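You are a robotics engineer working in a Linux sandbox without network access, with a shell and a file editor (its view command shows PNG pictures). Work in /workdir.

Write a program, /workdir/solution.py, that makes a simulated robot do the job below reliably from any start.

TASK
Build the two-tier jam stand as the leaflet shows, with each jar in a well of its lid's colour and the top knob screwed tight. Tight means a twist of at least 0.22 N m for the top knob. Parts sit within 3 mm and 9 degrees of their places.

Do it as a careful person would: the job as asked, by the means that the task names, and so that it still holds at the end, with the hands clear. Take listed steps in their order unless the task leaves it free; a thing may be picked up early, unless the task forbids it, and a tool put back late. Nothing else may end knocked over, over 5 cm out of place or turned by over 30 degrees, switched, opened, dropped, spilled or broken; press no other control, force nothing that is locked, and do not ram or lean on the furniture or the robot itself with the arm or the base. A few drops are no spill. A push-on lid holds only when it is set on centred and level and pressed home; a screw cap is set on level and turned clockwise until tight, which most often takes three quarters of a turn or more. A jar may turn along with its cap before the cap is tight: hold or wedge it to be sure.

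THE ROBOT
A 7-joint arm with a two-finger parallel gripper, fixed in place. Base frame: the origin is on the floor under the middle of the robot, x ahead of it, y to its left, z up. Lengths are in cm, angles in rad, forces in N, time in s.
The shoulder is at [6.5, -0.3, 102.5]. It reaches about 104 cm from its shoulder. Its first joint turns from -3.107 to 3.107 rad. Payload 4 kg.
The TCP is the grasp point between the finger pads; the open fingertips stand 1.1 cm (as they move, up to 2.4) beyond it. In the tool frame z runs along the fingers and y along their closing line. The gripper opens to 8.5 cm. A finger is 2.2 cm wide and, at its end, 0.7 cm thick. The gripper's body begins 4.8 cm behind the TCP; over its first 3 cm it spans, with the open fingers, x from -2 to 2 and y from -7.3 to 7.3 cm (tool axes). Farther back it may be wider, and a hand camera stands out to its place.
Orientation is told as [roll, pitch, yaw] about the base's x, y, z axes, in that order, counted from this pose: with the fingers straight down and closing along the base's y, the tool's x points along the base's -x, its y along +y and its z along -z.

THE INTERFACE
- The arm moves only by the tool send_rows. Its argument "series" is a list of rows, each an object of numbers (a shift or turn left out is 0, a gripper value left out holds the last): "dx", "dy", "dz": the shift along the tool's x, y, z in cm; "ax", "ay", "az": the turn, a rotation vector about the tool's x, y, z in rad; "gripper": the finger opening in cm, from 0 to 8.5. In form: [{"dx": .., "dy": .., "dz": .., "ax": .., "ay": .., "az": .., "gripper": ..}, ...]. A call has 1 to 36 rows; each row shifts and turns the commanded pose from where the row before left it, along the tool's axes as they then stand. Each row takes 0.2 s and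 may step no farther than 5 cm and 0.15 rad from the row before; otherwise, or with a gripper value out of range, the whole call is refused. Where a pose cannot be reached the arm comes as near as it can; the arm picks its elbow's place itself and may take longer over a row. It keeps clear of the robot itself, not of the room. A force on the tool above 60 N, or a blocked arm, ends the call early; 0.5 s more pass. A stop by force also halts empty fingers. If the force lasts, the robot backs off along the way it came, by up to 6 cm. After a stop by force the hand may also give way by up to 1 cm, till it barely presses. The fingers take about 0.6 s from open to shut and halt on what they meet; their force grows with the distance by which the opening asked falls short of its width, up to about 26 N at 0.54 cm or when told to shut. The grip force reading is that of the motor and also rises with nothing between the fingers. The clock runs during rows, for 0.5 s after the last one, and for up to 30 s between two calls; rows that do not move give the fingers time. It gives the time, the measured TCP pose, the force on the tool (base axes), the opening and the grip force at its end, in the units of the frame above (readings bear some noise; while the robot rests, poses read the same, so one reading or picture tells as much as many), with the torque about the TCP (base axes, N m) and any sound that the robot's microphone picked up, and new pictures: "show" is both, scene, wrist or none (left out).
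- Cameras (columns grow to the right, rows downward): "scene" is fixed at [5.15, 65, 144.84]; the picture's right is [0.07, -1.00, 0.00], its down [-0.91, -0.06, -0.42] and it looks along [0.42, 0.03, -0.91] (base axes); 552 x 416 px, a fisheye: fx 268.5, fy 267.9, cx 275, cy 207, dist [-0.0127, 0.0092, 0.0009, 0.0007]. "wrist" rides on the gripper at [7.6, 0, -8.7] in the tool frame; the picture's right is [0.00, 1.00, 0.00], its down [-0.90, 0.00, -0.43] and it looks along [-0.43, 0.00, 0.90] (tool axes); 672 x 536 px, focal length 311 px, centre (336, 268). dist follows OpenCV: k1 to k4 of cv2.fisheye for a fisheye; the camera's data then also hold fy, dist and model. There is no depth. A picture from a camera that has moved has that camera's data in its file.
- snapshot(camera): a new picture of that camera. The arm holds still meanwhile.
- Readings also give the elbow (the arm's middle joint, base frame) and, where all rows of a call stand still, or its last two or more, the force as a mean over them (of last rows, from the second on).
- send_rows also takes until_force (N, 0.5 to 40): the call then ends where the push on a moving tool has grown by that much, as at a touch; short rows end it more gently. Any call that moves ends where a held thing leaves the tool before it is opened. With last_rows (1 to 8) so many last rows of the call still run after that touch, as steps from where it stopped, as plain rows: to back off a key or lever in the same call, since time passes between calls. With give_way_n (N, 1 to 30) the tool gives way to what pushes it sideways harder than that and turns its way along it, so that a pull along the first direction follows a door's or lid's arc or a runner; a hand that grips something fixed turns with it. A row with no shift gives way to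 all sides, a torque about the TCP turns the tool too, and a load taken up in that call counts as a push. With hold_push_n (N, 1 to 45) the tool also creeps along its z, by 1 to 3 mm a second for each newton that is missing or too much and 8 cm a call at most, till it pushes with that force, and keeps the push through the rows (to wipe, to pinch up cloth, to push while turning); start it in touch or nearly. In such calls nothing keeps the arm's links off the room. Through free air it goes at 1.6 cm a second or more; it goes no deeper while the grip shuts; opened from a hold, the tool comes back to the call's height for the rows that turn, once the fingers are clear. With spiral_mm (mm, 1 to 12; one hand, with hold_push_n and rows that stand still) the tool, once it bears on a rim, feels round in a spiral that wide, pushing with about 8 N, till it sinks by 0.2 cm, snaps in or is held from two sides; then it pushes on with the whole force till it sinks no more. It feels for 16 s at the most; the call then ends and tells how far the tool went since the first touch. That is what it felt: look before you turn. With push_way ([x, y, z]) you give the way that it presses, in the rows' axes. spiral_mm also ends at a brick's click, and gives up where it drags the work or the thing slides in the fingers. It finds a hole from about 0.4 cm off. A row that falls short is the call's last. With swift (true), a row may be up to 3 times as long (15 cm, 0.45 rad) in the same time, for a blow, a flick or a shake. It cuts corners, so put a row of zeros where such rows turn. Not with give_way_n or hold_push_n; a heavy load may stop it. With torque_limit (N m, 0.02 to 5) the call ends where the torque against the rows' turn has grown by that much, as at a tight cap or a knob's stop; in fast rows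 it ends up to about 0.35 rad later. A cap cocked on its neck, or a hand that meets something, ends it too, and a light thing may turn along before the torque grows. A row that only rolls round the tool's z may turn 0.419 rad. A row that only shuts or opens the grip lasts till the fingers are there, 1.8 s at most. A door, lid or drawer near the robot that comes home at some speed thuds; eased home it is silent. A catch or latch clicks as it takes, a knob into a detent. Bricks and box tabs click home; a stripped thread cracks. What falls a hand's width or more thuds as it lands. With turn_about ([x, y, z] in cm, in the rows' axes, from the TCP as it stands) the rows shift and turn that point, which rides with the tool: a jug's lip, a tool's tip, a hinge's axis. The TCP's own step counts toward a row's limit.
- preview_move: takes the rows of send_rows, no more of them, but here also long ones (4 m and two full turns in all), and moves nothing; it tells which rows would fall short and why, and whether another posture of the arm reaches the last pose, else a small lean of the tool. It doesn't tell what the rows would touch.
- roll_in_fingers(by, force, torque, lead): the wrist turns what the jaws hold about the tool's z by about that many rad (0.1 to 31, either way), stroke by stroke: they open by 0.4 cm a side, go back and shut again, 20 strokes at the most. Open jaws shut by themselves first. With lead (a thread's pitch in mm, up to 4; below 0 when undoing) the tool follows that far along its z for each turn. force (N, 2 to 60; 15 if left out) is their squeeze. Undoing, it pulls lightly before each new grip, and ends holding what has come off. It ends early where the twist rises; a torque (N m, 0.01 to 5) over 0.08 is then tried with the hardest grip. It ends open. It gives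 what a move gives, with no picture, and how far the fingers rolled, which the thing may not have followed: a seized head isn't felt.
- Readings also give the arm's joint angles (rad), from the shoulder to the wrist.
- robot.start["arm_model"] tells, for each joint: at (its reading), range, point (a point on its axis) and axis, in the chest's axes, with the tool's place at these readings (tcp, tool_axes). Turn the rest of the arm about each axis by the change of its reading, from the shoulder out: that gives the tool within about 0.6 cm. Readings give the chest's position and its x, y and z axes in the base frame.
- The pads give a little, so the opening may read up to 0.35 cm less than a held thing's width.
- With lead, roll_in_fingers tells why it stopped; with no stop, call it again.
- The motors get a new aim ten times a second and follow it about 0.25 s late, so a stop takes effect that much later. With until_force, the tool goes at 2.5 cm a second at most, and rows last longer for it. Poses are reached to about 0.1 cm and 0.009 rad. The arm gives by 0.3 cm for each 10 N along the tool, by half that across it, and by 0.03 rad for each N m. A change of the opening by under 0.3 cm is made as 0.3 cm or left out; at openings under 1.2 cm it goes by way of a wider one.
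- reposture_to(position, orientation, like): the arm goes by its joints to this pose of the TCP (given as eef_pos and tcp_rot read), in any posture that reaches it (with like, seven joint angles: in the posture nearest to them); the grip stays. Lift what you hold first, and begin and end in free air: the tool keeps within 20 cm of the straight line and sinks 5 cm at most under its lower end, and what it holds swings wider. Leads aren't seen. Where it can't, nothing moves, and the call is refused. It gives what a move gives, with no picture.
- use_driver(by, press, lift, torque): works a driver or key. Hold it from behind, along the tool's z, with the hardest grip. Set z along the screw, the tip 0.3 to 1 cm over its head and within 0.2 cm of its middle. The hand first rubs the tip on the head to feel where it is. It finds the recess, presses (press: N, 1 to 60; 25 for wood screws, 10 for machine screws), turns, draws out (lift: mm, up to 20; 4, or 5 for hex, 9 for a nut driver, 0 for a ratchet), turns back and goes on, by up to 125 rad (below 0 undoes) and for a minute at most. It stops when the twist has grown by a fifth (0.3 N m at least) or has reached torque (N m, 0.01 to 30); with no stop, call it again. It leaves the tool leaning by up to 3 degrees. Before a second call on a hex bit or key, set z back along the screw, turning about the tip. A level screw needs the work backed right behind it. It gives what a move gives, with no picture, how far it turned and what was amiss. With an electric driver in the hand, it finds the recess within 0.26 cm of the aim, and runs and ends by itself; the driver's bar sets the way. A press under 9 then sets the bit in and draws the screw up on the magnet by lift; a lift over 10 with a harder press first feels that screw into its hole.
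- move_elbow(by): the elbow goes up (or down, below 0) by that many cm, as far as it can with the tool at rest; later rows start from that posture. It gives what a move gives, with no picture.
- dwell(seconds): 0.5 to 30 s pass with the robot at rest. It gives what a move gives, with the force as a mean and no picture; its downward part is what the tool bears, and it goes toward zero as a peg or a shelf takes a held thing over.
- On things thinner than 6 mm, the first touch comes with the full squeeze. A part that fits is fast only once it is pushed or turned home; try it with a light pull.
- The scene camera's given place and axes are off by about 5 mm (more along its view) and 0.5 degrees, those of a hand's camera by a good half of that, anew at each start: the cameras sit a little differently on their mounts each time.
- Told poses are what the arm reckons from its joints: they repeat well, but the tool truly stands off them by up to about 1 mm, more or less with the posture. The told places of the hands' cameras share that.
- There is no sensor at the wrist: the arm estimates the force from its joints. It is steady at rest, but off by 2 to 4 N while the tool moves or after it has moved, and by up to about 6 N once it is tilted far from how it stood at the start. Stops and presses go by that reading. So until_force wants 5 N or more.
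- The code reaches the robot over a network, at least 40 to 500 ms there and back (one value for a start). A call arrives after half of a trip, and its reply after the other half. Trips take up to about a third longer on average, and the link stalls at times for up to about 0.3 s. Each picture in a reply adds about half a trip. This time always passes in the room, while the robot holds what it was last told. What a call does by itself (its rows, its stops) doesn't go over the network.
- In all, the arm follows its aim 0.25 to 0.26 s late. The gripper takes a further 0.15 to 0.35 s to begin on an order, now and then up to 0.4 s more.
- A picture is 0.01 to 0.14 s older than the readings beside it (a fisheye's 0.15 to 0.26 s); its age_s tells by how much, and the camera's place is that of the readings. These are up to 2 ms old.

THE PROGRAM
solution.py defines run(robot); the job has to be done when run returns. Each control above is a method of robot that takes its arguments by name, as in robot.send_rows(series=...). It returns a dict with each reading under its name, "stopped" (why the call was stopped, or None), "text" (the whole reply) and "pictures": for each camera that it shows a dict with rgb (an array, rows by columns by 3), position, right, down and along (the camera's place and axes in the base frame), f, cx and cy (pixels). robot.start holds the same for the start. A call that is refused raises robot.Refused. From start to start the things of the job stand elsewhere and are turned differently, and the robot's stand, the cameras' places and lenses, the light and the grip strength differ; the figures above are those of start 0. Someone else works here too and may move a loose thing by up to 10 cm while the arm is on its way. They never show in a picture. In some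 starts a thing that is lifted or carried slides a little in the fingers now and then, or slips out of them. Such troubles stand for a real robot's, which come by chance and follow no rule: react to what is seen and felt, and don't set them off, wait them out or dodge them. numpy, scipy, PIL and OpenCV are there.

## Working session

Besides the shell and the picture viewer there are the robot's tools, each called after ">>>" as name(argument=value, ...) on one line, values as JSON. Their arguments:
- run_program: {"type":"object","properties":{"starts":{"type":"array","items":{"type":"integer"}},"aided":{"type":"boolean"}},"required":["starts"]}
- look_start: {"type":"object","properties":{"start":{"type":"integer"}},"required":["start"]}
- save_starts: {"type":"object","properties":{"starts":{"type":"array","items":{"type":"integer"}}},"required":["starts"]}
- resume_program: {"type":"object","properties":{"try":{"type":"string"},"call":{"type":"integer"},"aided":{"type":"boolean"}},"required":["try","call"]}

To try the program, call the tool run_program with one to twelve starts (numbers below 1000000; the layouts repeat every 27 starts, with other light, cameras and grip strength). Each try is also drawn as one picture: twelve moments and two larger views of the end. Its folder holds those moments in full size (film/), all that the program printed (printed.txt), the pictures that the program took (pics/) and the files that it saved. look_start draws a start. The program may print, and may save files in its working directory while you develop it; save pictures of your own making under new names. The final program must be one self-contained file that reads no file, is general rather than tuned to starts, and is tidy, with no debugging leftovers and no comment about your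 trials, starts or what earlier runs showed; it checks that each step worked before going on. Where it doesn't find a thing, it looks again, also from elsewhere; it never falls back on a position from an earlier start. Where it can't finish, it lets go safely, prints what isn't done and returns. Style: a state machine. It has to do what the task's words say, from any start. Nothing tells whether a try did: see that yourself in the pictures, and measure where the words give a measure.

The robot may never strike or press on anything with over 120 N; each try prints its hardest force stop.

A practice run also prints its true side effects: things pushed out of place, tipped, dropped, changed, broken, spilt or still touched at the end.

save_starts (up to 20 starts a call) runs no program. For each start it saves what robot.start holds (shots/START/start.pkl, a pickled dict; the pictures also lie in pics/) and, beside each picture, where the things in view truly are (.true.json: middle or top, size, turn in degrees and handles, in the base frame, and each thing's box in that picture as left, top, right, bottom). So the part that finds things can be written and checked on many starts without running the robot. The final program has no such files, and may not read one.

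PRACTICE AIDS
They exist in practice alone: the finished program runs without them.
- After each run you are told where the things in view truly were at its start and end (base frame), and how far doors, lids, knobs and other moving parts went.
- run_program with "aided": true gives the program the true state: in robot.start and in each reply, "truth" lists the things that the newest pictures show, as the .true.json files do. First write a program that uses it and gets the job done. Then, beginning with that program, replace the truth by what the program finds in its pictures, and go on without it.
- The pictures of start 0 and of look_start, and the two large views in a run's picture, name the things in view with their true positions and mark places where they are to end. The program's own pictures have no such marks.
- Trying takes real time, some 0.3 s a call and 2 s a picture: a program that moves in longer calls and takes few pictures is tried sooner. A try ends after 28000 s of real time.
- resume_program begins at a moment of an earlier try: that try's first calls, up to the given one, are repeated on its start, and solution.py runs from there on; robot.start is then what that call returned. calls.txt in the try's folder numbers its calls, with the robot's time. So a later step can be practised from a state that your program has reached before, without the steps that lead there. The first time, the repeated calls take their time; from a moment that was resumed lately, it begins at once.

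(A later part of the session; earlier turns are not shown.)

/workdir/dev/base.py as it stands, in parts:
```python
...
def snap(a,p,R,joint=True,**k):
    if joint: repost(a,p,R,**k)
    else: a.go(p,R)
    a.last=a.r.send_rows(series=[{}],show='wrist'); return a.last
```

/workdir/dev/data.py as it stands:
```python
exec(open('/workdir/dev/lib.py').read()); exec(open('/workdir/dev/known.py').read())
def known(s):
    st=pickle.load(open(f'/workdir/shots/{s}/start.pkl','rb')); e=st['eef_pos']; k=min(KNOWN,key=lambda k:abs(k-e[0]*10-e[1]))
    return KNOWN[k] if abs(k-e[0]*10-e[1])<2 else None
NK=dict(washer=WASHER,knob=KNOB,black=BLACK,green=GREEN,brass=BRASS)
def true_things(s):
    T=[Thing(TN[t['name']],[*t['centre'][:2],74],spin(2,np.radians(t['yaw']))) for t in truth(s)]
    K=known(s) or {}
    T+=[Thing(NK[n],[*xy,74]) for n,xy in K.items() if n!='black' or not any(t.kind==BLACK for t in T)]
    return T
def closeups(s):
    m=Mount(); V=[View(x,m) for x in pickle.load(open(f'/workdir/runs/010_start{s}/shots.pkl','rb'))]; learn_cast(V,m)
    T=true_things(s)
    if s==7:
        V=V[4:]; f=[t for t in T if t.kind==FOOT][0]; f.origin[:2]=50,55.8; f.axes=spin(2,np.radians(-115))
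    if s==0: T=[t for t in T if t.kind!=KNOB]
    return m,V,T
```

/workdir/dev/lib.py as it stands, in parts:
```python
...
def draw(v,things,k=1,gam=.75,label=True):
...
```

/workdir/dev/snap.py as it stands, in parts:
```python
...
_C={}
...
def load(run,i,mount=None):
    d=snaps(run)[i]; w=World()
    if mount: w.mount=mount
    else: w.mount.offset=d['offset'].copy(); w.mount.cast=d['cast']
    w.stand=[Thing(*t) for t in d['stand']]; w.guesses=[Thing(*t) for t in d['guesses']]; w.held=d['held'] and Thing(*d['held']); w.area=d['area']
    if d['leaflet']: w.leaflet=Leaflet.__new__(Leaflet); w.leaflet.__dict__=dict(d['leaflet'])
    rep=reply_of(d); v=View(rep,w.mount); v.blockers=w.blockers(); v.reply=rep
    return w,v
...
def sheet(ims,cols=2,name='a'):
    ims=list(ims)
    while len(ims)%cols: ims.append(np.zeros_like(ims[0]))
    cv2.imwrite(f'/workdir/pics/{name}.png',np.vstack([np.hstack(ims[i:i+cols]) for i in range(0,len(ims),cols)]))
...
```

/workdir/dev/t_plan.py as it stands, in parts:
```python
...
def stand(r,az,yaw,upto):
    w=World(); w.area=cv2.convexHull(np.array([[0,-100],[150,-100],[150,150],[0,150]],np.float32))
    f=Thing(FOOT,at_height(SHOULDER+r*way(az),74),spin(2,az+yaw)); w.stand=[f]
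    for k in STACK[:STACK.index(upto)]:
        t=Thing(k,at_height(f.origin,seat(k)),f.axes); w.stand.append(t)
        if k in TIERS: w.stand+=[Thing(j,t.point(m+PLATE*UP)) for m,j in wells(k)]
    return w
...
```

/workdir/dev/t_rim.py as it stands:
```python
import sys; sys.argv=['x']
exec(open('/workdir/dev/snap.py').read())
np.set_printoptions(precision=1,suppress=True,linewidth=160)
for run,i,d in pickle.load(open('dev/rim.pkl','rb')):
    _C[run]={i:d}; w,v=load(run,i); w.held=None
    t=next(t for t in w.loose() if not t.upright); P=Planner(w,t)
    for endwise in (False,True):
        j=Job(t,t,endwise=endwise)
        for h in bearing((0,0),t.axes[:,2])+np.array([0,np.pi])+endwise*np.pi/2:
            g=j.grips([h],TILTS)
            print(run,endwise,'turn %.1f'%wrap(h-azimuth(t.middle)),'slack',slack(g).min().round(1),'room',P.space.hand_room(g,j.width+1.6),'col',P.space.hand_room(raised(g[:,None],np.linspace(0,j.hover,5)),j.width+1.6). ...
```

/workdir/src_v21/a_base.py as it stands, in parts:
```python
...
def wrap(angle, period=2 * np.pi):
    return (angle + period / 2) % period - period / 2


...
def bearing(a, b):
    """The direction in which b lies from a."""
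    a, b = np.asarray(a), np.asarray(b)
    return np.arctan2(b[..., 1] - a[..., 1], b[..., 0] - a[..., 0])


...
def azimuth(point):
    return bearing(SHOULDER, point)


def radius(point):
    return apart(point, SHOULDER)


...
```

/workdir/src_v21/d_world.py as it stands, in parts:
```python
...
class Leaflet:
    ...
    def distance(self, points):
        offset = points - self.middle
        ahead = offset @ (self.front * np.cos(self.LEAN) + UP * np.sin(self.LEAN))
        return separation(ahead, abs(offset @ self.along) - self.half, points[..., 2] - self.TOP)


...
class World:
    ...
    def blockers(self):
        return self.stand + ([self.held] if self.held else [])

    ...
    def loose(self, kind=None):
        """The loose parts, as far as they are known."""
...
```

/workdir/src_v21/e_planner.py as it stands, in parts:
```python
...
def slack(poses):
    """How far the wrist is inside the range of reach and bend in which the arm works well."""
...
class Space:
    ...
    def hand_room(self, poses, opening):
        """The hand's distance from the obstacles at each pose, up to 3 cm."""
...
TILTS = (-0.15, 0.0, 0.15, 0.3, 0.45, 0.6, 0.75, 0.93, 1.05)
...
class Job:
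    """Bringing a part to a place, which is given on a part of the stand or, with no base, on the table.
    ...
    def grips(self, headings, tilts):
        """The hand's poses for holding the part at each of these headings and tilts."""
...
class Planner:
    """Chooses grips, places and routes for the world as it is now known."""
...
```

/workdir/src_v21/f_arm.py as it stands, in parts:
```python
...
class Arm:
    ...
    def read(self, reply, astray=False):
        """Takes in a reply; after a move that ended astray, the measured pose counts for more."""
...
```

```bash
cd /workdir && cat src/a_base.py src/f_arm.py
```

```text
"""Builds the two-tier jam stand of the leaflet.

The hand camera finds the parts by colour, locates them by fitting their outlines and
calibrates itself on them. A planner picks hand poses that are in reach and clear of
the other things. A state machine works through the leaflet's steps and checks each.
Lengths are in cm, angles in rad, all in the robot's base frame unless said otherwise.
"""
from collections import Counter, namedtuple
from enum import Enum
from itertools import islice

import cv2
import numpy as np
from scipy.spatial.transform import Rotation

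UP = np.array([0.0, 0.0, 1.0])
TABLE = 74.0
HIGH = 106.0  # a hand at this height is above everything on the table


# ---------------------------------------------------------------- geometry

def wrap(angle, period=2 * np.pi):
    return (angle + period / 2) % period - period / 2


def unit(v):
    return v / max(np.linalg.norm(v), 1e-9)


def ramp(x, low, high):
    """0 at low, 1 at high."""
    return np.clip((x - low) / (high - low), 0, 1)


def way(angle):
    """The level unit vector at this angle, or one for each of an array of angles."""
    return np.stack([np.cos(angle), np.sin(angle), np.zeros_like(angle)], -1)


def circle(count):
    return way((np.arange(count) + 0.5) * 2 * np.pi / max(count, 1))


def apart(a, b):
    """The level distance between points."""
    a, b = np.asarray(a), np.asarray(b)
    return np.hypot(a[..., 0] - b[..., 0], a[..., 1] - b[..., 1])


def bearing(a, b):
    """The direction in which b lies from a."""
    a, b = np.asarray(a), np.asarray(b)
    return np.arctan2(b[..., 1] - a[..., 1], b[..., 0] - a[..., 0])


def at_height(point, z):
    return np.array([point[0], point[1], z], float)


def combinations(*lists):
    """All ways to take one value from each list, as rows."""
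    return np.stack(np.meshgrid(*lists, indexing="ij"), -1).reshape(-1, len(lists)).astype(float)


def separation(*gaps):
    """The signed distance that results from gaps along directions at right angles."""
    outside = np.sqrt(sum(np.maximum(gap, 0) ** 2 for gap in gaps))
    widest = gaps[0]
    for gap in gaps[1:]:
        widest = np.maximum(widest, gap)
    return outside + np.minimum(widest, 0)


def rot(vector):
    return Rotation.from_rotvec(vector).as_matrix()


def rotvec(matrix):
    return Rotation.from_matrix(matrix).as_rotvec()


def spin(axis, angle):
    """Rotations about a coordinate axis (0, 1 or 2), for one angle or an array of them."""
    angle = np.asarray(angle, float)
    i, j = (axis + 1) % 3, (axis + 2) % 3
    m = np.zeros(angle.shape + (3, 3))
    m[..., axis, axis] = 1
    m[..., i, i] = m[..., j, j] = np.cos(angle)
    m[..., j, i] = np.sin(angle)
    m[..., i, j] = -np.sin(angle)
    return m


# ---------------------------------------------------------------- the robot's build

# A pose of the hand is [x, y, z, heading, tilt]: the camera is on the heading's side of the
# hand, and the fingers are swung that way from straight down by the tilt.

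SHOULDER = np.array([6.0, 0.0, 102.47])
MAST = np.array([-7.7, 13.0])
UPPER_ARM, FOREARM, WRIST_TO_TCP = 42.1, 31.43, 30.95
JOINT_LIMITS = np.array([3.05, 2.2, 3.05, 2.53, 3.05, 2.04, 3.05])
FINGERS_DOWN = np.diag([-1.0, 1.0, -1.0])
OPEN, PAD = 8.5, 1.1  # the widest opening, and half the width of a finger


def azimuth(point):
    return bearing(SHOULDER, point)


def radius(point):
    return apart(point, SHOULDER)


def attitude(heading, tilt):
    """The tool's axes at this heading and tilt."""
    return spin(2, heading) @ spin(1, -np.asarray(tilt)) @ np.diag([1.0, -1.0, -1.0])


def axes_at(poses):
    return attitude(poses[..., 3], poses[..., 4])


def raised(poses, height):
    return poses + np.multiply.outer(height, [0, 0, 1, 0, 0])


def at_pose(pose, z):
    return raised(pose, z - pose[2])


def ring_pose(angle, distance, z, tilt):
    """The pose at this azimuth and distance from the shoulder that heads outward."""
    return np.array([*at_height(SHOULDER + distance * way(angle), z), angle, tilt])


def arc(start, end):
    """A route from one pose to another that leads round the shoulder."""
    count = int(abs(azimuth(end) - azimuth(start)) / 0.5) + 2
    route = np.linspace(start, end, count)
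    angles, distances = np.linspace(*[(azimuth(pose), radius(pose)) for pose in (start, end)], count).T
    route[:, :2] = (SHOULDER + distances[:, None] * way(angles))[:, :2]
    return route


def tool_pose(reply):
    turn = Rotation.from_euler("xyz", reply["tcp_rot"]).as_matrix()
    return np.array(reply["eef_pos"], float), turn @ FINGERS_DOWN


def fingertip(opening):
    """How far the fingertips stand beyond the TCP."""
    return np.sqrt(5.7 ** 2 - (opening / 2 - 0.65) ** 2) - 3.3


def hand_hulls(opening):
    """Convex pieces of the hand that its camera sees, as corner points in the tool frame."""
    gap, tip = opening / 2, fingertip(opening)
    knuckle = combinations((-1.9, 1.9), (gap + 0.1, gap + 3.1), (tip - 4.7,))
    pad = np.vstack([combinations((-PAD, PAD), (gap, gap + 0.85), (tip,)),
                     combinations((-PAD, PAD), (gap, gap + 1.4), (tip - 1.9, tip - 3.8))])
    joint = np.vstack([combinations((-1.4, 1.4), (gap + 0.1, gap + 1.9), (tip - 3.5,)), knuckle])
    links = np.vstack([knuckle, combinations((-1.9, 1.9), (0.7, 7.3), (-7.0,))])
    right = [pad, joint, links]
    return right + [h * [1, -1, 1] for h in right] + [combinations((-2, 2), (-3.5, 3.5), (-4.8, -7.0))]


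def hand_boxes(opening):
    """One half of the hand, from the fingertip to the wrist, as ranges along the tool's axes."""
    gap, tip = opening / 2, fingertip(opening)
    return np.array([[(-PAD, PAD), (gap, gap + 0.9), (tip - 1.0, tip)],
                     [(-PAD, PAD), (gap, gap + 1.35), (tip - 3.8, tip - 1.0)],
                     [(-1.95, 1.95), (gap, gap + 3.1), (-4.8, tip - 3.8)],
                     [(-2.0, 2.0), (-1.0, 6.4 + 0.22 * gap), (-10.4, -4.8)],
                     [(-5.5, 0.0), (-1.0, 2.0), (-12.4, -8.7)],
                     [(0.0, 10.2), (-1.0, 1.5), (-12.5, -8.4)],
                     [(-3.75, 3.75), (-1.0, 3.75), (-15.0, -10.4)],
                     [(-4.5, 8.6), (-1.0, 4.6), (-17.5, -14.3)],
                     [(-4.5, 4.5), (-1.0, 4.5), (-WRIST_TO_TCP, -17.5)]])


# ---------------------------------------------------------------- moving the arm

class Halted(Exception):
    """A move did not go as it should: the hand met something, lost its load or found no way."""


class Arm:
    """Moves the hand through poses, and keeps track of the pose that the robot was last told."""
    MOST_ROWS = 36

    def __init__(self, robot):
        self.robot, self.reply = robot, robot.start
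        self.point, self.axes = tool_pose(robot.start)
        self.doubt = 1.0

    @property
    def pose(self):
        facing = azimuth(self.point)
        heading = facing + wrap(np.arctan2(self.axes[0, 1], -self.axes[1, 1]) - facing)
        return np.array([*self.point, heading, np.arctan2(self.axes[2, 0], -self.axes[2, 2])])

    @property
    def joints(self):
        return np.array(self.reply["joint angles"], float)

    @property
    def width(self):
        return float(self.reply["grip_width"])

    def read(self, reply, astray=False):
        """Takes in a reply; after a move that ended astray, the measured pose counts for more."""
        self.reply = reply
        point, axes = tool_pose(reply)
        turn = rotvec(axes @ self.axes.T)
        astray = astray or np.linalg.norm(point - self.point) > 0.4 or np.linalg.norm(turn) > 0.04
        share = 1.0 if astray else self.doubt
        self.point, self.axes = self.point + share * (point - self.point), rot(share * turn) @ self.axes
        self.doubt = 1.0 if astray else max(share / (1 + share), 0.2)

    def send(self, poses, **options):
        """Goes through these poses, one for each row, and gives the reason if it was stopped."""
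        for first in range(0, len(poses), self.MOST_ROWS):
            rows, point, axes = [], self.point, self.axes
            for pose in poses[first:first + self.MOST_ROWS]:
                step = np.append((pose[:3] - point) @ axes, rotvec(axes.T @ axes_at(pose)))
                rows.append(dict(zip(("dx", "dy", "dz", "ax", "ay", "az"), step.tolist())))
                point, axes = pose[:3], axes_at(pose)
            reply = self.robot.send_rows(series=rows, **options)
            self.point, self.axes = point, axes
            self.read(reply, bool(reply["stopped"]))
            if reply["stopped"] or np.linalg.norm(self.point - point) > 1.5:
                return reply["stopped"] or "a pose was out of reach"
        return None

    def follow(self, route, step=3.3):
        """Goes through free air along a route, easing into and out of each leg."""
        corners, legs = [self.pose, *route], []
        for a, b in zip(corners, corners[1:]):
            if span(a, b) > 0.02:
                shares = (1 - np.cos(np.linspace(0, np.pi, int(1.6 * span(a, b) / step) + 3))) / 2
                legs.extend(a + np.outer(shares[1:], b - a))
        stop = self.send(legs)
        if stop:
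            raise Halted(stop)

    def feel_down(self, end, marks=(), force=8.0):
        """Goes down to a pose, slowly near the marked heights, and tells whether it touched something."""
        start, heights = self.pose, [self.point[2]]
        while heights[-1] > end[2]:
            slow = any(-0.5 < heights[-1] - mark < 0.7 for mark in (*marks, end[2]))
            heights.append(max(heights[-1] - (0.2 if slow else 0.5), end[2]))
        return bool(self.send([at_pose(end if i else start, z) for i, z in enumerate(heights)][1:], until_force=force))

    def grip(self, opening):
        """Opens or shuts the fingers and gives the opening that they reach."""
        for _ in range(3):
            self.read(self.robot.send_rows(series=[{"gripper": float(opening)}]))
            if not opening or abs(self.width - opening) < 0.4:
                break
        return self.width

    def reposture(self, pose, joints):
        """Goes to a pose in the posture nearest to these joint angles, or else as the arm is."""
        angles = Rotation.from_matrix(axes_at(pose) @ FINGERS_DOWN).as_euler("xyz")
        try:
            reply = self.robot.reposture_to(position=pose[:3].tolist(), orientation=angles.tolist(),
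                                            like=joints.tolist())
        except self.robot.Refused:
            return self.follow(arc(self.pose, pose))
        self.point, self.axes = pose[:3].copy(), axes_at(pose)
        self.read(reply, bool(reply["stopped"]))
        if reply["stopped"]:
            raise Halted(reply["stopped"])

    def picture(self):
        self.reply = self.robot.send_rows(series=[{}], show="wrist")
        return self.reply
```

```bash
cd /workdir && cat src/d_world.py; python dev/t_rim.py
```

```text
# ---------------------------------------------------------------- what is where

EDGE_SPREAD = 0.15  # blurred edges make a held part seem nearer by this much


class Leaflet:
    """The leaflet as an obstacle: a board that leans back from its foot line."""
    TOP, LEAN = 101.5, 0.38

    def __init__(self, a, b):
        self.middle = at_height((a + b) / 2, TABLE)
        self.along = unit(at_height(b - a, 0))
        self.half = max(apart(a, b) / 2, 42 - apart(a, b) / 2) + 1
        front = np.cross(UP, self.along)
        self.front = front * np.sign(front @ (SHOULDER - self.middle))

    def distance(self, points):
        offset = points - self.middle
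        ahead = offset @ (self.front * np.cos(self.LEAN) + UP * np.sin(self.LEAN))
        return separation(ahead, abs(offset @ self.along) - self.half, points[..., 2] - self.TOP)


def find_leaflet(views):
    """Finds the leaflet's foot line: the near side of a wide patch that is white and printed."""
    cell, steps = 0.5, np.arange(-120, 120, 0.5)
    points = combinations(SHOULDER[0] + steps, steps, [TABLE]).reshape(len(steps), -1, 3)
    votes, seen = np.zeros((2,) + points.shape[:2], np.float32)
    for view in views:
        uv = view.project(points)
        colour, clear = sample(view.colour, uv), sample(view.clear, uv)
        votes += clear * ramp(colour.min(2), 1.18, 1.28)
        seen += clear
    white = (votes > 0.45 * np.maximum(seen, 1)) & (radius(points) > 50)
    white = cv2.morphologyEx(white.astype(np.uint8), cv2.MORPH_CLOSE, np.ones((3, 3), np.uint8))
    count, labels, stats, _ = cv2.connectedComponentsWithStats(white)
    if count < 2 or stats[1:, cv2.CC_STAT_AREA].max() * cell ** 2 < 100:
        return None
    patch = points[labels == 1 + np.argmax(stats[1:, cv2.CC_STAT_AREA])][:, :2].astype(np.float32)
    hull = cv2.approxPolyDP(cv2.convexHull(patch), 1.0, True)[:, 0]
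    near = [(a, b) for a, b in zip(hull, np.roll(hull, 1, 0)) if radius((a + b) / 2) < radius(patch.mean(0))
            and abs(wrap(bearing(a, b) - azimuth((a + b) / 2), np.pi)) > 0.9]
    return Leaflet(*max(near, key=lambda ends: apart(*ends))) if near else None


def rate(view, thing, reach):
    """Fits a thing near its place in a picture and gives the evidence (0 to 1) that it is there."""
    return locate(view, thing, reach) * (0.5 + 0.5 * likeness(view, thing))


class World:
    """The loose parts, the stand as far as it is built, the held part, and the leaflet."""

    def __init__(self):
        self.mount = Mount()
        self.guesses = []
        self.stand = []
        self.held = None
        self.leaflet = None
        self.area = None
        self.handled = Counter()  # how often each part was taken up
        self.failed = []  # poses of the hand that did not work

    def blockers(self):
        return self.stand + ([self.held] if self.held else [])

    def wanted(self):
        """How many parts of each kind are still loose."""
        return Counter(COUNT) - Counter(thing.kind for thing in self.blockers())

    def loose(self, kind=None):
        """The loose parts, as far as they are known."""
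        left, found = self.wanted(), []
        for thing in best_apart([t for t in self.guesses if left[t.kind] and t.score > 0.3]):
            left[thing.kind] -= 1
            if left[thing.kind] >= 0 and kind in (None, thing.kind):
                found.append(thing)
        return found

    def missing(self):
        """How many loose parts of each kind are not found."""
        return self.wanted() - Counter(thing.kind for thing in self.loose())

    def obstacles(self):
        loose = self.loose()
        return self.stand + loose + [t for t in self.guesses if t.score > 0.5 and t not in loose]

    def riders(self, tier):
        """The jars that stand on a tier."""
        return [thing for thing in self.stand if thing.kind in {jar for _, jar in wells(tier.kind)}]

    def on_stand(self, kind):
        return next((thing for thing in self.stand if thing.kind == kind), None)

    def forget(self, thing):
        self.guesses = [t for t in self.guesses if apart(t.middle, thing.middle) > thing.radius]
        self.stand = [t for t in self.stand if t is not thing]

    def take(self, thing):
        self.forget(thing)
        self.held = thing
        self.handled[thing] += 1

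    def put(self, thing, on_stand):
        self.held = None
        (self.stand if on_stand else self.guesses).append(thing)

    def margin(self, points):
        """How far points lie inside the area in which the parts were laid out."""
        return np.array([cv2.pointPolygonTest(self.area, (float(p[0]), float(p[1])), True) for p in points])

    def inland(self, points):
        """How far points lie behind the near side of that area, where the table ends."""
        return np.max([self.margin(points - back * way(azimuth(points))) for back in (0, 10, 20)], 0)

    def lookouts(self, count):
        """Spots all over the area of the parts, others for each count."""
        steps = np.arange(-100, 100, 20.0) + 7.5 * count % 20
        spots = combinations(steps, steps, [TABLE])
        return list(spots[(self.margin(spots) > -8) & (radius(spots) > 25)])

    def add(self, found):
        """Takes in those findings that are new and lie where a part can be."""
        for thing in sorted(found, key=lambda t: -t.score):
            behind = self.leaflet and self.leaflet.distance(thing.origin) < 0
            astray = self.area is not None and self.margin([thing.origin])[0] < -30
            if not behind and not astray and not any(thing.matches(guess) for guess in self.guesses):
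                self.guesses.append(thing)

    def sightings(self, views, reach):
        """Rates each guess by all of these pictures, and pairs it with those that show it."""
        pairs = []
        for thing in self.guesses:
            probes = {view: thing.copy() for view in views if view.coverage(thing) > 0.6}
            scores = {view: rate(view, probe, reach) for view, probe in probes.items()}
            seen = [view for view, score in scores.items() if score > 0.35]
            if scores:
                thing.score = (sum(scores.values()) + max(scores.values())) / (len(scores) + 1.3)
            if seen:
                thing.origin = np.median([probes[view].origin for view in seen], 0)
                thing.poise = sum(right_way_up(view, probes[view]) for view in seen if thing.kind in JARS)
                pairs.append((thing, seen))
        return pairs

    def calibrate(self, views, more=()):
        """Fits the camera's mount and the places of the parts to these pictures and any more sightings."""
        for reach, reaches in ((1.3, (7, 5, 4, 3, 2)), (0.4, (3, 2, 1.5, 1.5))):
            pairs, sure = self.sightings(views, reach), self.loose()
            adjust([pair for pair in pairs if pair[0] in sure] + list(more), mount=self.mount, reaches=reaches)
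            for view in views:
                view.update()
        self.guesses = [thing for thing in self.guesses if thing.score > 0.25]

    def map_table(self, views):
        self.leaflet = find_leaflet(views)
        guesses, self.guesses = self.guesses, []
        self.add(guesses)
        rims = np.vstack([thing.origin + thing.radius * circle(12) for thing in self.loose()])
        self.area = cv2.convexHull(rims[:, :2].astype(np.float32))

    def see(self, view):
        """Brings the loose parts up to date with a picture; a doubtful or missing one may have fallen over."""
        wanted, loose, fallen = self.wanted(), self.loose(), []
        for thing in self.guesses:
            if view.coverage(thing) > 0.7:
                probe, near = thing.copy(), ramp(view.scale(thing.middle), 3, 14)
                score = rate(view, probe, 0.9)
                thing.score += (0.15 + 0.55 * near) * (score - thing.score)
                if score > 0.4 and (near > 0.6 or apart(probe.origin, thing.origin) > 0.4):
                    thing.take_pose(probe)
                    turn_to_label(view, thing)
                if score < 0.6 and thing in loose:
                    fallen += fallen_at(view, thing.kind, view.project(thing.middle), thing.level)
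        self.guesses = [thing for thing in self.guesses if thing.score > 0.2 and thing.kind in wanted]
        found = detect(view, wanted) + detect(view, self.missing(), fallen_at) + rated(view, fallen)
        for thing in found:
            thing.score *= 0.75
        self.add(found)

    def see_on_parts(self, view, missing):
        """Looks for missing parts where they may have fallen on others: on a wide one, or down the post."""
        small = [kind for kind in missing if SIZE[kind][0] < 5]
        for base in [thing for thing in self.obstacles() if thing.radius > 5 and view.coverage(thing) > 0.3]:
            found = detect(view, small, standing_at, base) + detect(view, small, fallen_at, base)
            self.add(thing for thing in found if 2 * HUB < apart(thing.middle, base.origin) < base.radius
                     and thing.score > 0.4 and (thing.poise > 0.2 or thing.kind not in JARS))
        kind = next((kind for kind in STACK if not self.on_stand(kind)), None)
        if kind in self.missing():
            part = Thing(kind, at_height(self.stand[0].origin, seat(kind)))
            turn_to_paint(view, part)
            if view.coverage(part) > 0.5 and rate(view, part.copy(), 0.4) > 0.5:
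                self.stand.append(part)

    def examine(self, place, views):
        """Fits the height and lean of a part that may have fallen on another, at about this place."""
        for thing in self.loose():
            if apart(thing.middle, place) < 2.5 and (thing.aloft or thing.kind in TIERS):
                adjust([(thing, views)], propped, reaches=(6, 4, 3, 2, 1.5))

    def landmark(self, view):
        """The wide part of the stand that a picture shows best."""
        return max((thing for thing in self.stand if thing.radius > 5), key=view.coverage)

    def stand_is_there(self, view):
        """Whether a picture shows the stand in its place; None if too little of it is in view."""
        mark = self.landmark(view)
        if view.coverage(mark) < 0.25:
            return None
        steps = np.linspace(-0.5, 0.5, 13) * view.scale(mark.origin)
        if mark.kind in TIERS:
            self.refit_tier(view, mark)
        return bool(view.match(mark, combinations(steps, steps), 150).max() > 0.28)

    def find_stand(self, view):
        """Looks for the stand up to a hand's breadth from its place, and tells whether it was found."""
        mark, blockers = self.landmark(view), view.blockers
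        view.blockers = [thing for thing in blockers if thing is self.held]
        found, steps = [], np.arange(-12, 12.1, 3)
        for offset in combinations(steps, steps, [0]):
            probe = Thing(mark.kind, mark.origin + offset)
            for reach in (1.8, 0.6):
                turn_to_paint(view, probe)
                match = view.slide(probe, reach)
            probe.score = locate(view, probe, 0.4) if match > 0.3 and view.coverage(probe) > 0.55 else 0.0
            found.append(probe)
        view.blockers = blockers
        best = max(found, key=lambda thing: thing.score)
        if best.score > 0.35:
            carry_along(self.stand, mark.copy(), best)
        return best.score > 0.35

    def refit_load(self, view):
        """Fits the held part to a picture, and tells whether it has slid in the fingers."""
        held, before = self.held, self.held.copy()
        ray, shifts, starts = unit(held.middle - view.eye), combinations((-1, 0, 1), range(-50, 30)), []
        for depth in np.arange(-0.6, 2.8, 0.15):
            held.origin = before.origin + depth * ray
            scores = view.match(held, shifts, 130)
            sideways = shifts[scores.argmax()] @ view.axes[:2] / view.scale(held.middle)
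            starts.append((scores.max(), held.origin + sideways))
        fits = []
        for _, origin in [(1, before.origin)] + sorted(starts, key=lambda start: -start[0])[:3]:
            held.origin, held.axes = origin, before.axes
            adjust([(held, [view])], in_fingers(view, bool(fits)), reaches=(6, 4, 3, 2, 1.5, 1.5))
            fits.append(Thing(held.kind, held.origin, held.axes, view.support(held)))
        firm, free = fits[0], max(fits[1:], key=lambda fit: fit.score)
        slid = free.score > max(0.45, firm.score + 0.13) and np.linalg.norm(free.middle - firm.middle) > 0.2
        held.take_pose(free if slid else firm)
        held.origin += slid * EDGE_SPREAD * ray
        held.score = free.score
        return bool(slid)

    def refit_knob(self, view, knob):
        """Fits the height of the knob on its thread to a close picture and gives the support."""
        before, steps = knob.copy(), combinations(np.linspace(-0.5, 0.5, 15), np.linspace(-0.3, 1.2, 21))
        knob.origin = at_height(self.stand[0].origin, seat(KNOB))
        knob.score = shift_to_match([view], knob, steps @ [view.axes[0], UP])
        if knob.score < 0.3:
            knob.take_pose(before)
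        return knob.score

    def confirms(self, view, part):
        """Whether a picture shows a part of the stand where it is meant to be."""
        steps = np.linspace(-0.4, 0.4, 13) * view.scale(part.middle)
        return bool(view.match(part, combinations(steps, steps), 150).max() > (0.4 if part.kind in JARS else 0.25))

    def check_jars(self, views):
        """Rates the jars on the stand; one of the top tier counts as loose again unless it is down in its well."""
        uncovered = self.riders(self.on_stand(SMALL) or self.on_stand(LARGE))
        for jar in [thing for thing in self.stand if thing.kind in JARS]:
            seen = [view for view in views if view.coverage(jar) > 0.5]
            nominal = jar.copy()
            adjust([(jar, seen)], lambda _: np.diag([0.3, 0.3, 0.3, 0.04, 0.04, 0]), reaches=(6, 4, 3, 2, 1.5))
            jar.score = np.mean([view.support(jar) for view in seen] or [1.0])
            astray = apart(jar.middle, nominal.middle) > 0.6 or jar.middle[2] > nominal.middle[2] + 0.35
            if jar in uncovered and len(seen) > 1 and (astray or jar.score < 0.38):
                self.forget(jar)
                self.guesses.append(jar)
            else:
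                jar.take_pose(nominal)

    def jars_are_seen(self):
        return all(thing.score > 0.25 for thing in self.stand if thing.kind in JARS)

    def refit_tier(self, view, tier):
        """Fits a tier, which has play on the post and tips toward its jars, to a picture."""
        before, riders = tier.copy(), self.riders(tier)
        burden = sum((jar.origin - tier.origin for jar in riders), np.zeros(3)) * [1, 1, 0]
        tipped = rot(TIER_PLAY * np.cross(UP, burden) / max(np.linalg.norm(burden), 12))
        tier.origin = at_height(self.stand[0].origin, seat(tier.kind))
        fits = []
        for turn in np.linspace(-0.1, 0.1, 11):
            tier.axes = tipped @ spin(2, before.yaw + turn)
            fits.append((view.match(tier, combinations(*[(-2, 0, 2)] * 2)).max() - abs(turn) / 2, turn, tier.axes))
        tier.axes = max(fits)[2]
        adjust([(tier, [view])], on_post, reaches=(4, 3, 2, 1.5))
        carry_along(riders, before, tier)

    def refit_post(self, view):
        """Fits the place of the post to a close picture, which counts for more the better it shows it."""
        foot = self.stand[0]
        before = foot.copy()
        adjust([(foot, [view])], lambda _: np.diag([0.15, 0.15, 0, 0, 0, 0]), reaches=(5, 4, 3, 2, 1.5))
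        foot.origin = before.origin + ramp(view.support(foot), 0.2, 0.65) * (foot.origin - before.origin)
        shift_along(self.stand[1:], before, foot)
031_start76 False turn -2.0 slack -15.1 room [-1.3 -1.1 -0.8 -0.6 -0.8 -0.9 -0.9 -0.8 -0.7] col [-1.3 -1.1 -0.8 -0.6 -0.8 -0.9 -0.9 -0.8 -0.7]
031_start76 False turn 1.1 slack -1.4 room [-0.8 -1.1 -1.3 -1.1 -1.5 -1.8 -1.1 -1.5 -2. ] col [-0.8 -1.1 -1.3 -1.2 -1.5 -1.8 -1.5 -1.7 -2. ]
031_start76 True turn -0.4 slack -3.8 room [ 0.1 -0.3 -0.5 -1.1 -1.5 -1.7 -1.9 -1.6 -2. ] col [ 0.1 -0.3 -0.5 -1.1 -1.5 -1.7 -1.9 -1.9 -2. ]
031_start76 True turn 2.7 slack -25.7 room [-0.5 -0.3  0.1  0.6  1.2 -0.2 -4.3 -3.8 -4.9] col [-0.5 -0.3  0.1  0.4  0.3 -0.2 -4.3 -3.8 -4.9]
031_start63 False turn 0.5 slack 2.3 room [-1.6 -1.6 -1.6 -1.6 -1.2 -1.9 -1.8 -1.8 -1.6] col [-1.6 -1.6 -1.9 -1.9 -1.7 -1.9 -1.9 -1.8 -2. ]
031_start63 False turn -2.7 slack -8.9 room [-1.6 -1.6 -1.6 -1.7 -1.1 -1.3 -1.3 -0.9 -0.6] col [-1.9 -1.6 -1.6 -1.7 -1.4 -1.6 -1.5 -1.  -1. ]
031_start63 True turn 2.0 slack 2.4 room [-0.8 -1.1 -1.5 -1.8 -1.9 -2.1 -2.6 -2.6 -2.6] col [-0.8 -1.1 -1.5 -2.  -2.2 -2.2 -2.6 -2.6 -2.6]
031_start63 True turn -1.1 slack 9.6 room [-1.5 -1.2 -1.2 -1.   0.1  0.6  1.2  1.4  1.4] col [-1.5 -1.2 -1.2 -1.2 -0.4 -0.3 -0.5 -0.5 -0.4]
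```

```bash
cd /workdir && cat dev/t_sim.py; cat dev/snap.py; cat dev/drop.py; cat dev/ev.sh
```

```text
exec(open('/workdir/dev/data.py').read())
WS=pickle.load(open('/workdir/dev/worlds.pkl','rb'))
def world(s):
    d=WS[s]; w=World(); w.area=d['area']; w.leaflet=Leaflet.__new__(Leaflet); w.leaflet.__dict__=d['leaflet']
    w.guesses=[Thing(*t) for t in d['things'] if w.leaflet.distance(t[1])>1]
    for t in true_things(s):
        if Counter(x.kind for x in w.guesses)[t.kind]<COUNT[t.kind] and all(apart(x.origin,t.origin)>2 for x in w.guesses): t.score=.8; w.guesses.append(t)
    f=w.loose(FOOT)[0]; w.guesses.remove(f); w.stand=[f]; f.axes=[t for t in true_things(s) if t.kind==FOOT][0].axes
    return w
for s in (map(int,sys.argv[1:]) if sys.argv[1:] else WS):
    w=world(s); out=[]; T0=time.time()
    print(s,'foot r',round(float(radius(w.stand[0].origin))),'missing',dict(w.wanted()-Counter(t.kind for t in w.loose())))
    import os; rng=np.random.default_rng(s)
    for t in w.loose():
        if t.radius<5 and t.kind!=WASHER and rng.random()<float(os.environ.get('FALL',0)): t.take_pose(resting(t.kind,t.origin,np.pi if t.kind not in SLEEVES and rng.random()<.25 else np.pi/2,rng.random()*6.28))
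    for n in range(50):
        if not open_places(w)[0]: break
        t0=time.time(); job,plan=next_job(w)
        if not job: out.append('STUCK '+open_places(w)[0][0].kind+str([(round(float(radius(t.origin))),round(float(apart(t.origin,w.stand[0].origin)))) for t in w.loose(open_places(w)[0][0].kind)])); break
        out.append(f"{'' if job.base else '*'}{job.kind[:3]}{'' if job.thing.upright else '[%.0f>%.0f%s]'%(job.thing.lean/1.57,job.place.lean/1.57,'e'*job.endwise)}(r{radius(job.thing.origin):.0f} h{plan.grip[3]-azimuth(plan.grip):.1f} t{plan.grip[4]:.2f} {time.time()-t0:.0f}s)")
        g=job.goal()
        if not job.base and g.radius>5: g.axes=job.thing.axes
        job.thing.take_pose(g); w.handled[job.thing]+=1
        if job.base: w.guesses.remove(job.thing); w.stand.append(job.thing)
    print('  ',' '.join(o for o in out if o[0] in '*S' or 'FALL' not in os.environ),round(time.time()-T0),flush=True)
exec(open('/workdir/dev/lib.py').read())
_C={}
def snaps(run):
    if run not in _C: _C[run]=[d for f in sorted(glob.glob(f'/workdir/runs/{run}/snaps*.pkl') or glob.glob(f'/workdir/keep/{run}/snaps*.pkl')) for d in pickle.load(open(f,'rb'))]
    return _C[run]
def reply_of(d):
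    rep=dict(d['reply']); p=dict(rep['pictures']['wrist']); p['rgb']=cv2.imdecode(p['rgb'],1); rep['pictures']={'wrist':p}; return rep
def load(run,i,mount=None):
    d=snaps(run)[i]; w=World()
    if mount: w.mount=mount
    else: w.mount.offset=d['offset'].copy(); w.mount.cast=d['cast']
    w.stand=[Thing(*t) for t in d['stand']]; w.guesses=[Thing(*t) for t in d['guesses']]; w.held=d['held'] and Thing(*d['held']); w.area=d['area']
    if d['leaflet']: w.leaflet=Leaflet.__new__(Leaflet); w.leaflet.__dict__=dict(d['leaflet'])
    rep=reply_of(d); v=View(rep,w.mount); v.blockers=w.blockers(); v.reply=rep
    return w,v
def truths(v):
    T=v.reply.get('truth') or []; T=T['things'] if isinstance(T,dict) else T
    return [t for t in T if t['name'] in TN]
def true_of(v,thing):
    T=[t for t in truths(v) if TN[t['name']]==thing.kind]
    return min(T,key=lambda t:np.linalg.norm(np.array(t['centre'])-thing.middle)) if T else None
def sheet(ims,cols=2,name='a'):
    ims=list(ims)
    while len(ims)%cols: ims.append(np.zeros_like(ims[0]))
    cv2.imwrite(f'/workdir/pics/{name}.png',np.vstack([np.hstack(ims[i:i+cols]) for i in range(0,len(ims),cols)]))
def label(im,s): cv2.putText(im,str(s),(8,22),0,.7,(0,255,255),2); return im
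if __name__=='__main__' and len(sys.argv)>2:
    out=[]
    for a in sys.argv[2:]:
        w,v=load(sys.argv[1],int(a.rstrip('r'))); out.append(label(draw(v,[] if a[-1]=='r' else w.blockers()+w.loose(),label=False),a))
    sheet(out,2 if len(out)<5 else 3)
_DROP=1
#!/bin/sh
# events of interest in runs
for d in "$@"; do echo "=== $d"; awk '
/JOB/{job=$2" "$3" "($4=="ASIDE"?"aside":"")" "$(NF-2); n++}
/^[A-Z_]+ #/{st=$1; call=$2}
/ slid /{ if ($NF>0.3) print n, job, "SLID", $0}
/left the tool|out of reach|thud|crack|truth of load|find_stand|confirms False|stand False|missing \{.[a-z]|loose \[\(/{print n, job, st, call, $0}
/lowered/{ for(i=1;i<=NF;i++) if($i=="goal") g=$(i+1); if (g>0.3 && job !~ /knob|foot/) print n, job, $0}
/ODD/{ if ($0!~last || last=="") print n, $0; last=substr($0,index($0,"ODD")+7,12)}
/^END|^FINAL/{print}' /workdir/runs/$d/log.txt | sed 's/  */ /g; s/; the commanded pose.*//; s/out of reach, approached as far as the arm can//' | cut -c1-${W:-230}; done
```

```bash
cd /workdir && cat > dev/t_rim2.py <<'E'
import sys; sys.argv=['x']
exec(open('/workdir/dev/snap.py').read())
np.set_printoptions(precision=1,suppress=True,linewidth=200)
T=np.array([-0.6,-0.45,-0.3,*TILTS])
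ims=[]
for run,i,d in pickle.load(open('dev/rim.pkl','rb')):
    _C[run]={i:d}; w,v=load(run,i); w.held=None
    ims.append(draw(v,w.blockers()+w.loose(),label=False))
    t=next(t for t in w.loose() if not t.upright); P=Planner(w,t)
    print(run,t.kind,t.middle,radius(t.middle),w.stand[0].origin,radius(w.stand[0].origin),w.leaflet.distance(t.middle))
    for endwise in (False,True):
        j=Job(t,t,endwise=endwise)
        for h0 in bearing((0,0),t.axes[:,2])+np.array([0,np.pi])+endwise*np.pi/2:
          for h in h0+np.array([-.3,0,.3]):
            g=j.grips([h],T); r=P.space.hand_room(g,j.width+1.6); s=slack(g)
            if ((r>0)&(s>-2)).any(): print(endwise,'turn %.1f'%wrap(h-azimuth(t.middle)),'slack',s,'room',r)
sheet(ims)
E
python dev/t_rim2.py; sed -n 1,248p src/b_parts.py | grep -v '^$' | head -150
```

```text
031_start76 red jar [54.9 52.5 76.1] 71.6892616838552 [45.  42.1 74. ] 57.38817693275922 11.064460488393717
True turn -0.1 slack [-17.2 -13.1  -8.8  -4.2   0.5   5.2   9.9  14.4  13.4  11.6   9.9   9.2] room [-1.8  0.   1.7  1.2  0.8  0.3 -0.6 -1.5 -3.3 -3.3 -2.3 -2.3]
True turn 3.0 slack [ 13.4  14.4   9.9   5.2   0.5  -4.2  -8.8 -13.1 -17.2 -21.  -25.1 -27.5] room [ -3.3  -1.9  -0.6   0.3   0.8   1.2   1.8   2.   -0.5  -4.6  -9.5 -12.1]
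031_start63 green sleeve [28.  46.4 75.2] 51.34097815621914 [40.1 43.2 74. ] 55.06156493247658 28.848050360854284
True turn 1.7 slack [12.3 12.  11.9 12.  12.3 12.8 13.4 14.2 15.1 13.3 10.6  8.3] room [ 1.3  0.7  0.2 -0.3 -0.9 -1.3 -1.8 -2.  -2.  -2.6 -2.5 -2.5]
True turn 2.0 slack [ 9.6  9.9 10.5 11.3 12.3 13.4 14.7 13.5 10.8  8.2  5.   2.4] room [ 0.6  0.1 -0.4 -0.8 -1.1 -1.5 -1.8 -1.9 -2.1 -2.6 -2.6 -2.6]
True turn -1.4 slack [15.1 14.2 13.4 12.8 12.3 12.  11.9 12.  12.3 12.8 13.6 13.8] room [-2.  -2.  -1.8 -1.6 -1.2 -1.2 -1.   0.5  1.3  1.6  1.6  1.6]
True turn -1.1 slack [10.8 13.5 14.7 13.4 12.3 11.3 10.5  9.9  9.6  9.6  9.9  9.9] room [-2.1 -1.9 -1.9 -1.5 -1.2 -1.2 -1.   0.1  0.6  1.2  1.4  1.4]
True turn -0.8 slack [ 7.2 10.6 14.  14.  12.3 10.7  9.2  8.   7.   6.3  6.1  6.2] room [-2.1 -2.  -1.8 -1.6 -1.7 -1.1 -0.9 -0.7 -0.5 -0.1  0.3  0.7]
# ---------------------------------------------------------------- the parts
RED, ORANGE, PURPLE = "red jar", "orange jar", "purple jar"
FOOT, LARGE, SMALL = "foot", "large tier", "small tier"
BLACK, BRASS, GREEN = "black sleeve", "brass sleeve", "green sleeve"
WASHER, KNOB = "washer", "top knob"
JARS, TIERS, SLEEVES = (RED, ORANGE, PURPLE), (LARGE, SMALL), (BLACK, BRASS, GREEN)
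STACK = (BLACK, LARGE, BRASS, SMALL, GREEN, WASHER, KNOB)  # on the post, from the bottom up
# radius and height
SIZE = {RED: (2.07, 4.2), ORANGE: (2.07, 4.2), PURPLE: (2.07, 4.2),
        FOOT: (7.2, 20.6), LARGE: (11.5, 2.8), SMALL: (7.8, 2.8),
        BLACK: (1.23, 2.0), BRASS: (1.23, 5.2), GREEN: (1.23, 3.4),
        WASHER: (1.62, 0.8), KNOB: (1.63, 3.6)}
COUNT = {kind: 4 if kind in JARS else 1 for kind in SIZE}
FOOT_RIM, FOOT_TOP, POST_TOP = 1.0, 2.0, 17.2  # heights on the foot; the stud stands on the post
PLATE, RING = 0.7, 1.3  # heights on a tier
LID, LABEL, KNOB_HEAD = 3.2, (0.89, 2.49), (1.8, 3.1)  # heights on a jar and on the knob
POST, HUB, HOLE = 0.49, 1.24, 0.54  # half widths of the square shapes
GLASS, JAR_BASE, KNOB_TOP, KNOB_STEM = 2.06, 1.98, 1.27, 1.08  # radii
STUD, STUD_TIP, SLEEVE_BORE, WASHER_BORE = 0.38, 0.28, 0.87, 0.5
WELL, WELL_RING = 2.25, 2.64  # radii of a well, inside and outside
TIER_PLAY = 0.035  # the angle by which a tier can tip on the post
def wells(kind):
    """The middles of a part's wells in its own frame, each with the jar that it takes."""
    if kind == LARGE:
        return [(8.7 * way(k * np.pi / 4), (RED, ORANGE)[k % 2]) for k in range(8)]
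    return [(5.0 * way(k * np.pi / 2), PURPLE) for k in range(4) if kind == SMALL]
def seat(kind):
    """The height at which a part sits on the post."""
    return TABLE + FOOT_TOP + sum(SIZE[below][1] for below in STACK[:STACK.index(kind)])
def line(a, b, count, weight):
    """Edge samples (point, tangent, weight) along a straight edge."""
    s = (np.arange(count)[:, None] + 0.5) / count
    return np.hstack([a + s * (b - a), np.tile(np.append(unit(b - a), weight), (count, 1))])
def round_edges(eye, r, z0, z1, count, middle=(0, 0, 0), bore=False, crease=0.5, low=0.4, sides=0, weight=1.0):
    """Edge samples of a cylinder or a bore that are seen from eye.
    crease weighs the near end's rim where it meets a visible wall, low the far end's rim.
    """
    out = circle(count)
    to_eye = (eye - middle) * [1, 1, 0]
    wall_seen = (out @ to_eye > r) != bore
    if eye[2] < (z0 + z1) / 2:
        z0, z1 = z1, z0
    cap_seen = abs(eye[2] - z0) > abs(z1 - z0)
    found = []
    for z, share in ((z1, np.where(wall_seen, crease if cap_seen else 1.0, float(cap_seen))),
                     (z0, low * wall_seen)):
        found.append(np.column_stack([middle + r * out + z * UP, np.cross(UP, out), weight * share]))
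    distance = np.linalg.norm(to_eye)
    if sides and distance > r + 0.15 * abs(eye[2] - z1):
        for sign in (-1, 1):
            side = middle + r * way(bearing(middle, eye) + sign * np.arccos(r / distance))
            found.append(line(side + z0 * UP, side + z1 * UP, sides, 1.0))
    found = np.vstack(found)
    return found[found[:, 6] > 0]
def wall_edge(eye, r, z, count, weight):
    """Edge samples of a line round a cylinder's wall, where it faces the eye well."""
    out = circle(count)
    out = out[out @ eye - r > 0.17 * abs(eye[2] - z)]
    return np.column_stack([r * out + z * UP, np.cross(UP, out), np.full(len(out), weight)])
def square_edges(eye, half, z0, z1, count, upright, crease=0.5):
    """Edge samples of the top rim and the upright edges of a square prism."""
    found = []
    for k in range(4):
        normal, onward = way(k * np.pi / 2), way((k + 1) * np.pi / 2)
        corner = half * (normal + onward)
        seen = eye @ normal > half, eye @ onward > half
        middle, end = half * normal + z1 * UP, 0.8 * half * onward
        found.append(line(middle - end, middle + end, count, crease if seen[0] else 1.0))
        if upright and any(seen):
            found.append(line(corner + z0 * UP, corner + z1 * UP, count, upright * (crease if all(seen) else 1.0)))
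    return np.vstack(found)
def passes(points, eye, solids):
    """Whether the lines from these points to an eye pass by upright cylinders (x, y, radius, bottom, top)."""
    free, ray = np.ones(points.shape[:-1], bool), eye - points + 1e-9
    for x, y, r, bottom, top in solids:
        enter, leave = np.sort([(z - points[..., 2]) / ray[..., 2] for z in (bottom, top)], 0)
        enter, leave = np.maximum(enter, 0), np.minimum(leave, 1)
        nearest = (((x, y) - points[..., :2]) * ray[..., :2]).sum(-1) / (ray[..., :2] ** 2).sum(-1)
        passing = points + ray * np.minimum(np.maximum(nearest, enter), leave)[..., None]
        free &= (enter > leave) | (apart(passing, (x, y)) > r)
    return free
def outline(kind, eye, upright):
    """Edge samples of a part as seen from eye, all in the part's own frame."""
    (r, height), body = SIZE[kind], []
    end_on = 1.0 if upright else ramp((abs(eye[2] - height / 2) - height / 2) / np.linalg.norm(eye), 0.15, 0.6)
    low = 0.3 if upright else 1.0  # the rim on which a part stands lies in its shadow
    if kind in JARS:
        found = [round_edges(eye, r, LID, height - 0.05, 48, crease=0, low=0.15 if eye[2] > height else 1, sides=3)]
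        found += [wall_edge(eye, GLASS, z, 48, 0.7) for z in LABEL]
        if not upright:
            body = [(0, 0, GLASS - 0.05, 0.3, height - 0.1)]
            found += [round_edges(eye, JAR_BASE, 0, LID, 48, crease=0, low=0.7),
                      round_edges(eye, GLASS, 0.4, 2.6, 0, sides=6)]
    elif kind in SLEEVES:
        found = [round_edges(eye, r, 0, height, 32, crease=end_on / 2, low=low, sides=int((1 + 3.4 * low) * height)),
                 round_edges(eye, SLEEVE_BORE, 0, height, 24, bore=True, crease=1, low=0, weight=end_on)]
    elif kind == WASHER:
        found = [round_edges(eye, r, 0, height, 40, crease=end_on, low=1 - upright),
                 round_edges(eye, WASHER_BORE, 0, height, 12, bore=True, crease=1, low=0, weight=end_on)]
    elif kind == KNOB:
        neck, shoulder = KNOB_HEAD
        body = [(0, 0, r - 0.05, neck + 0.05, shoulder - 0.05), (0, 0, KNOB_STEM - 0.05, 0.05, shoulder)]
        found = [round_edges(eye, r, neck, shoulder, int(20 + 20 * end_on), crease=0, low=0.5, sides=6 - 3 * upright),
                 round_edges(eye, KNOB_TOP, neck + 0.5, height, int(20 - 10 * end_on), crease=end_on, low=1),
                 round_edges(eye, KNOB_STEM, 0, neck + 0.5, 24, crease=end_on / 2, low=low, sides=8),
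                 round_edges(eye, WASHER_BORE, 0, neck, 12, bore=True, crease=1, low=0, weight=end_on)]
    elif kind in TIERS:
        found = [round_edges(eye, r, 0, PLATE, 72, crease=0.3, low=0),
                 square_edges(eye, HUB, PLATE, height, 5, upright=0.5),
                 square_edges(eye, HOLE, 0, height, 2, upright=0, crease=1)]
        for middle, _ in wells(kind):
            found.append(round_edges(eye, WELL_RING, PLATE, RING, 20, middle, crease=0))
            found.append(round_edges(eye, WELL, PLATE, RING, 20, middle, bore=True, crease=0))
    else:
        found = [round_edges(eye, r, 0, FOOT_RIM, 72, crease=0, low=0.3),
                 round_edges(eye, STUD, POST_TOP + 0.5, height - 0.2, 12, crease=0, low=0, sides=8),
                 round_edges(eye, STUD_TIP, 0, height, 12, crease=1, low=0)]
    found = np.vstack(found)
    return found[passes(found[:, :3], eye, body)]
class Thing:
    """A part and its pose: the middle of its underside, and its axes."""
    def __init__(self, kind, origin, axes=None, score=0.0):
        self.kind, self.score = kind, score
        self.origin = np.array(origin, float)
        self.axes = np.eye(3) if axes is None else np.array(axes, float)
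        self.radius, self.height = SIZE[kind]
        self.poise = 0.0  # the evidence that a jar's ends are not swapped
    def copy(self):
        return Thing(self.kind, self.origin, self.axes, self.score)
    def take_pose(self, other):
        self.origin, self.axes = other.origin.copy(), other.axes.copy()
    def point(self, local):
        return self.origin + np.asarray(local, float) @ self.axes.T
    def out_of(self, origin, axes):
        """This thing, taken from a frame with this origin and these axes into the base frame."""
        return Thing(self.kind, origin + axes @ self.origin, axes @ self.axes, self.score)
    def into(self, origin, axes):
        return self.out_of(-axes.T @ origin, axes.T)
    @property
    def middle(self):
        return self.point(self.height / 2 * UP)
    @property
    def yaw(self):
        return float(np.arctan2(self.axes[1, 0], self.axes[0, 0]))
    @property
    def lean(self):
        return float(np.arccos(np.clip(self.axes[2, 2], -1, 1)))
    @property
    def upright(self):
        return bool(self.lean < 0.6)
```

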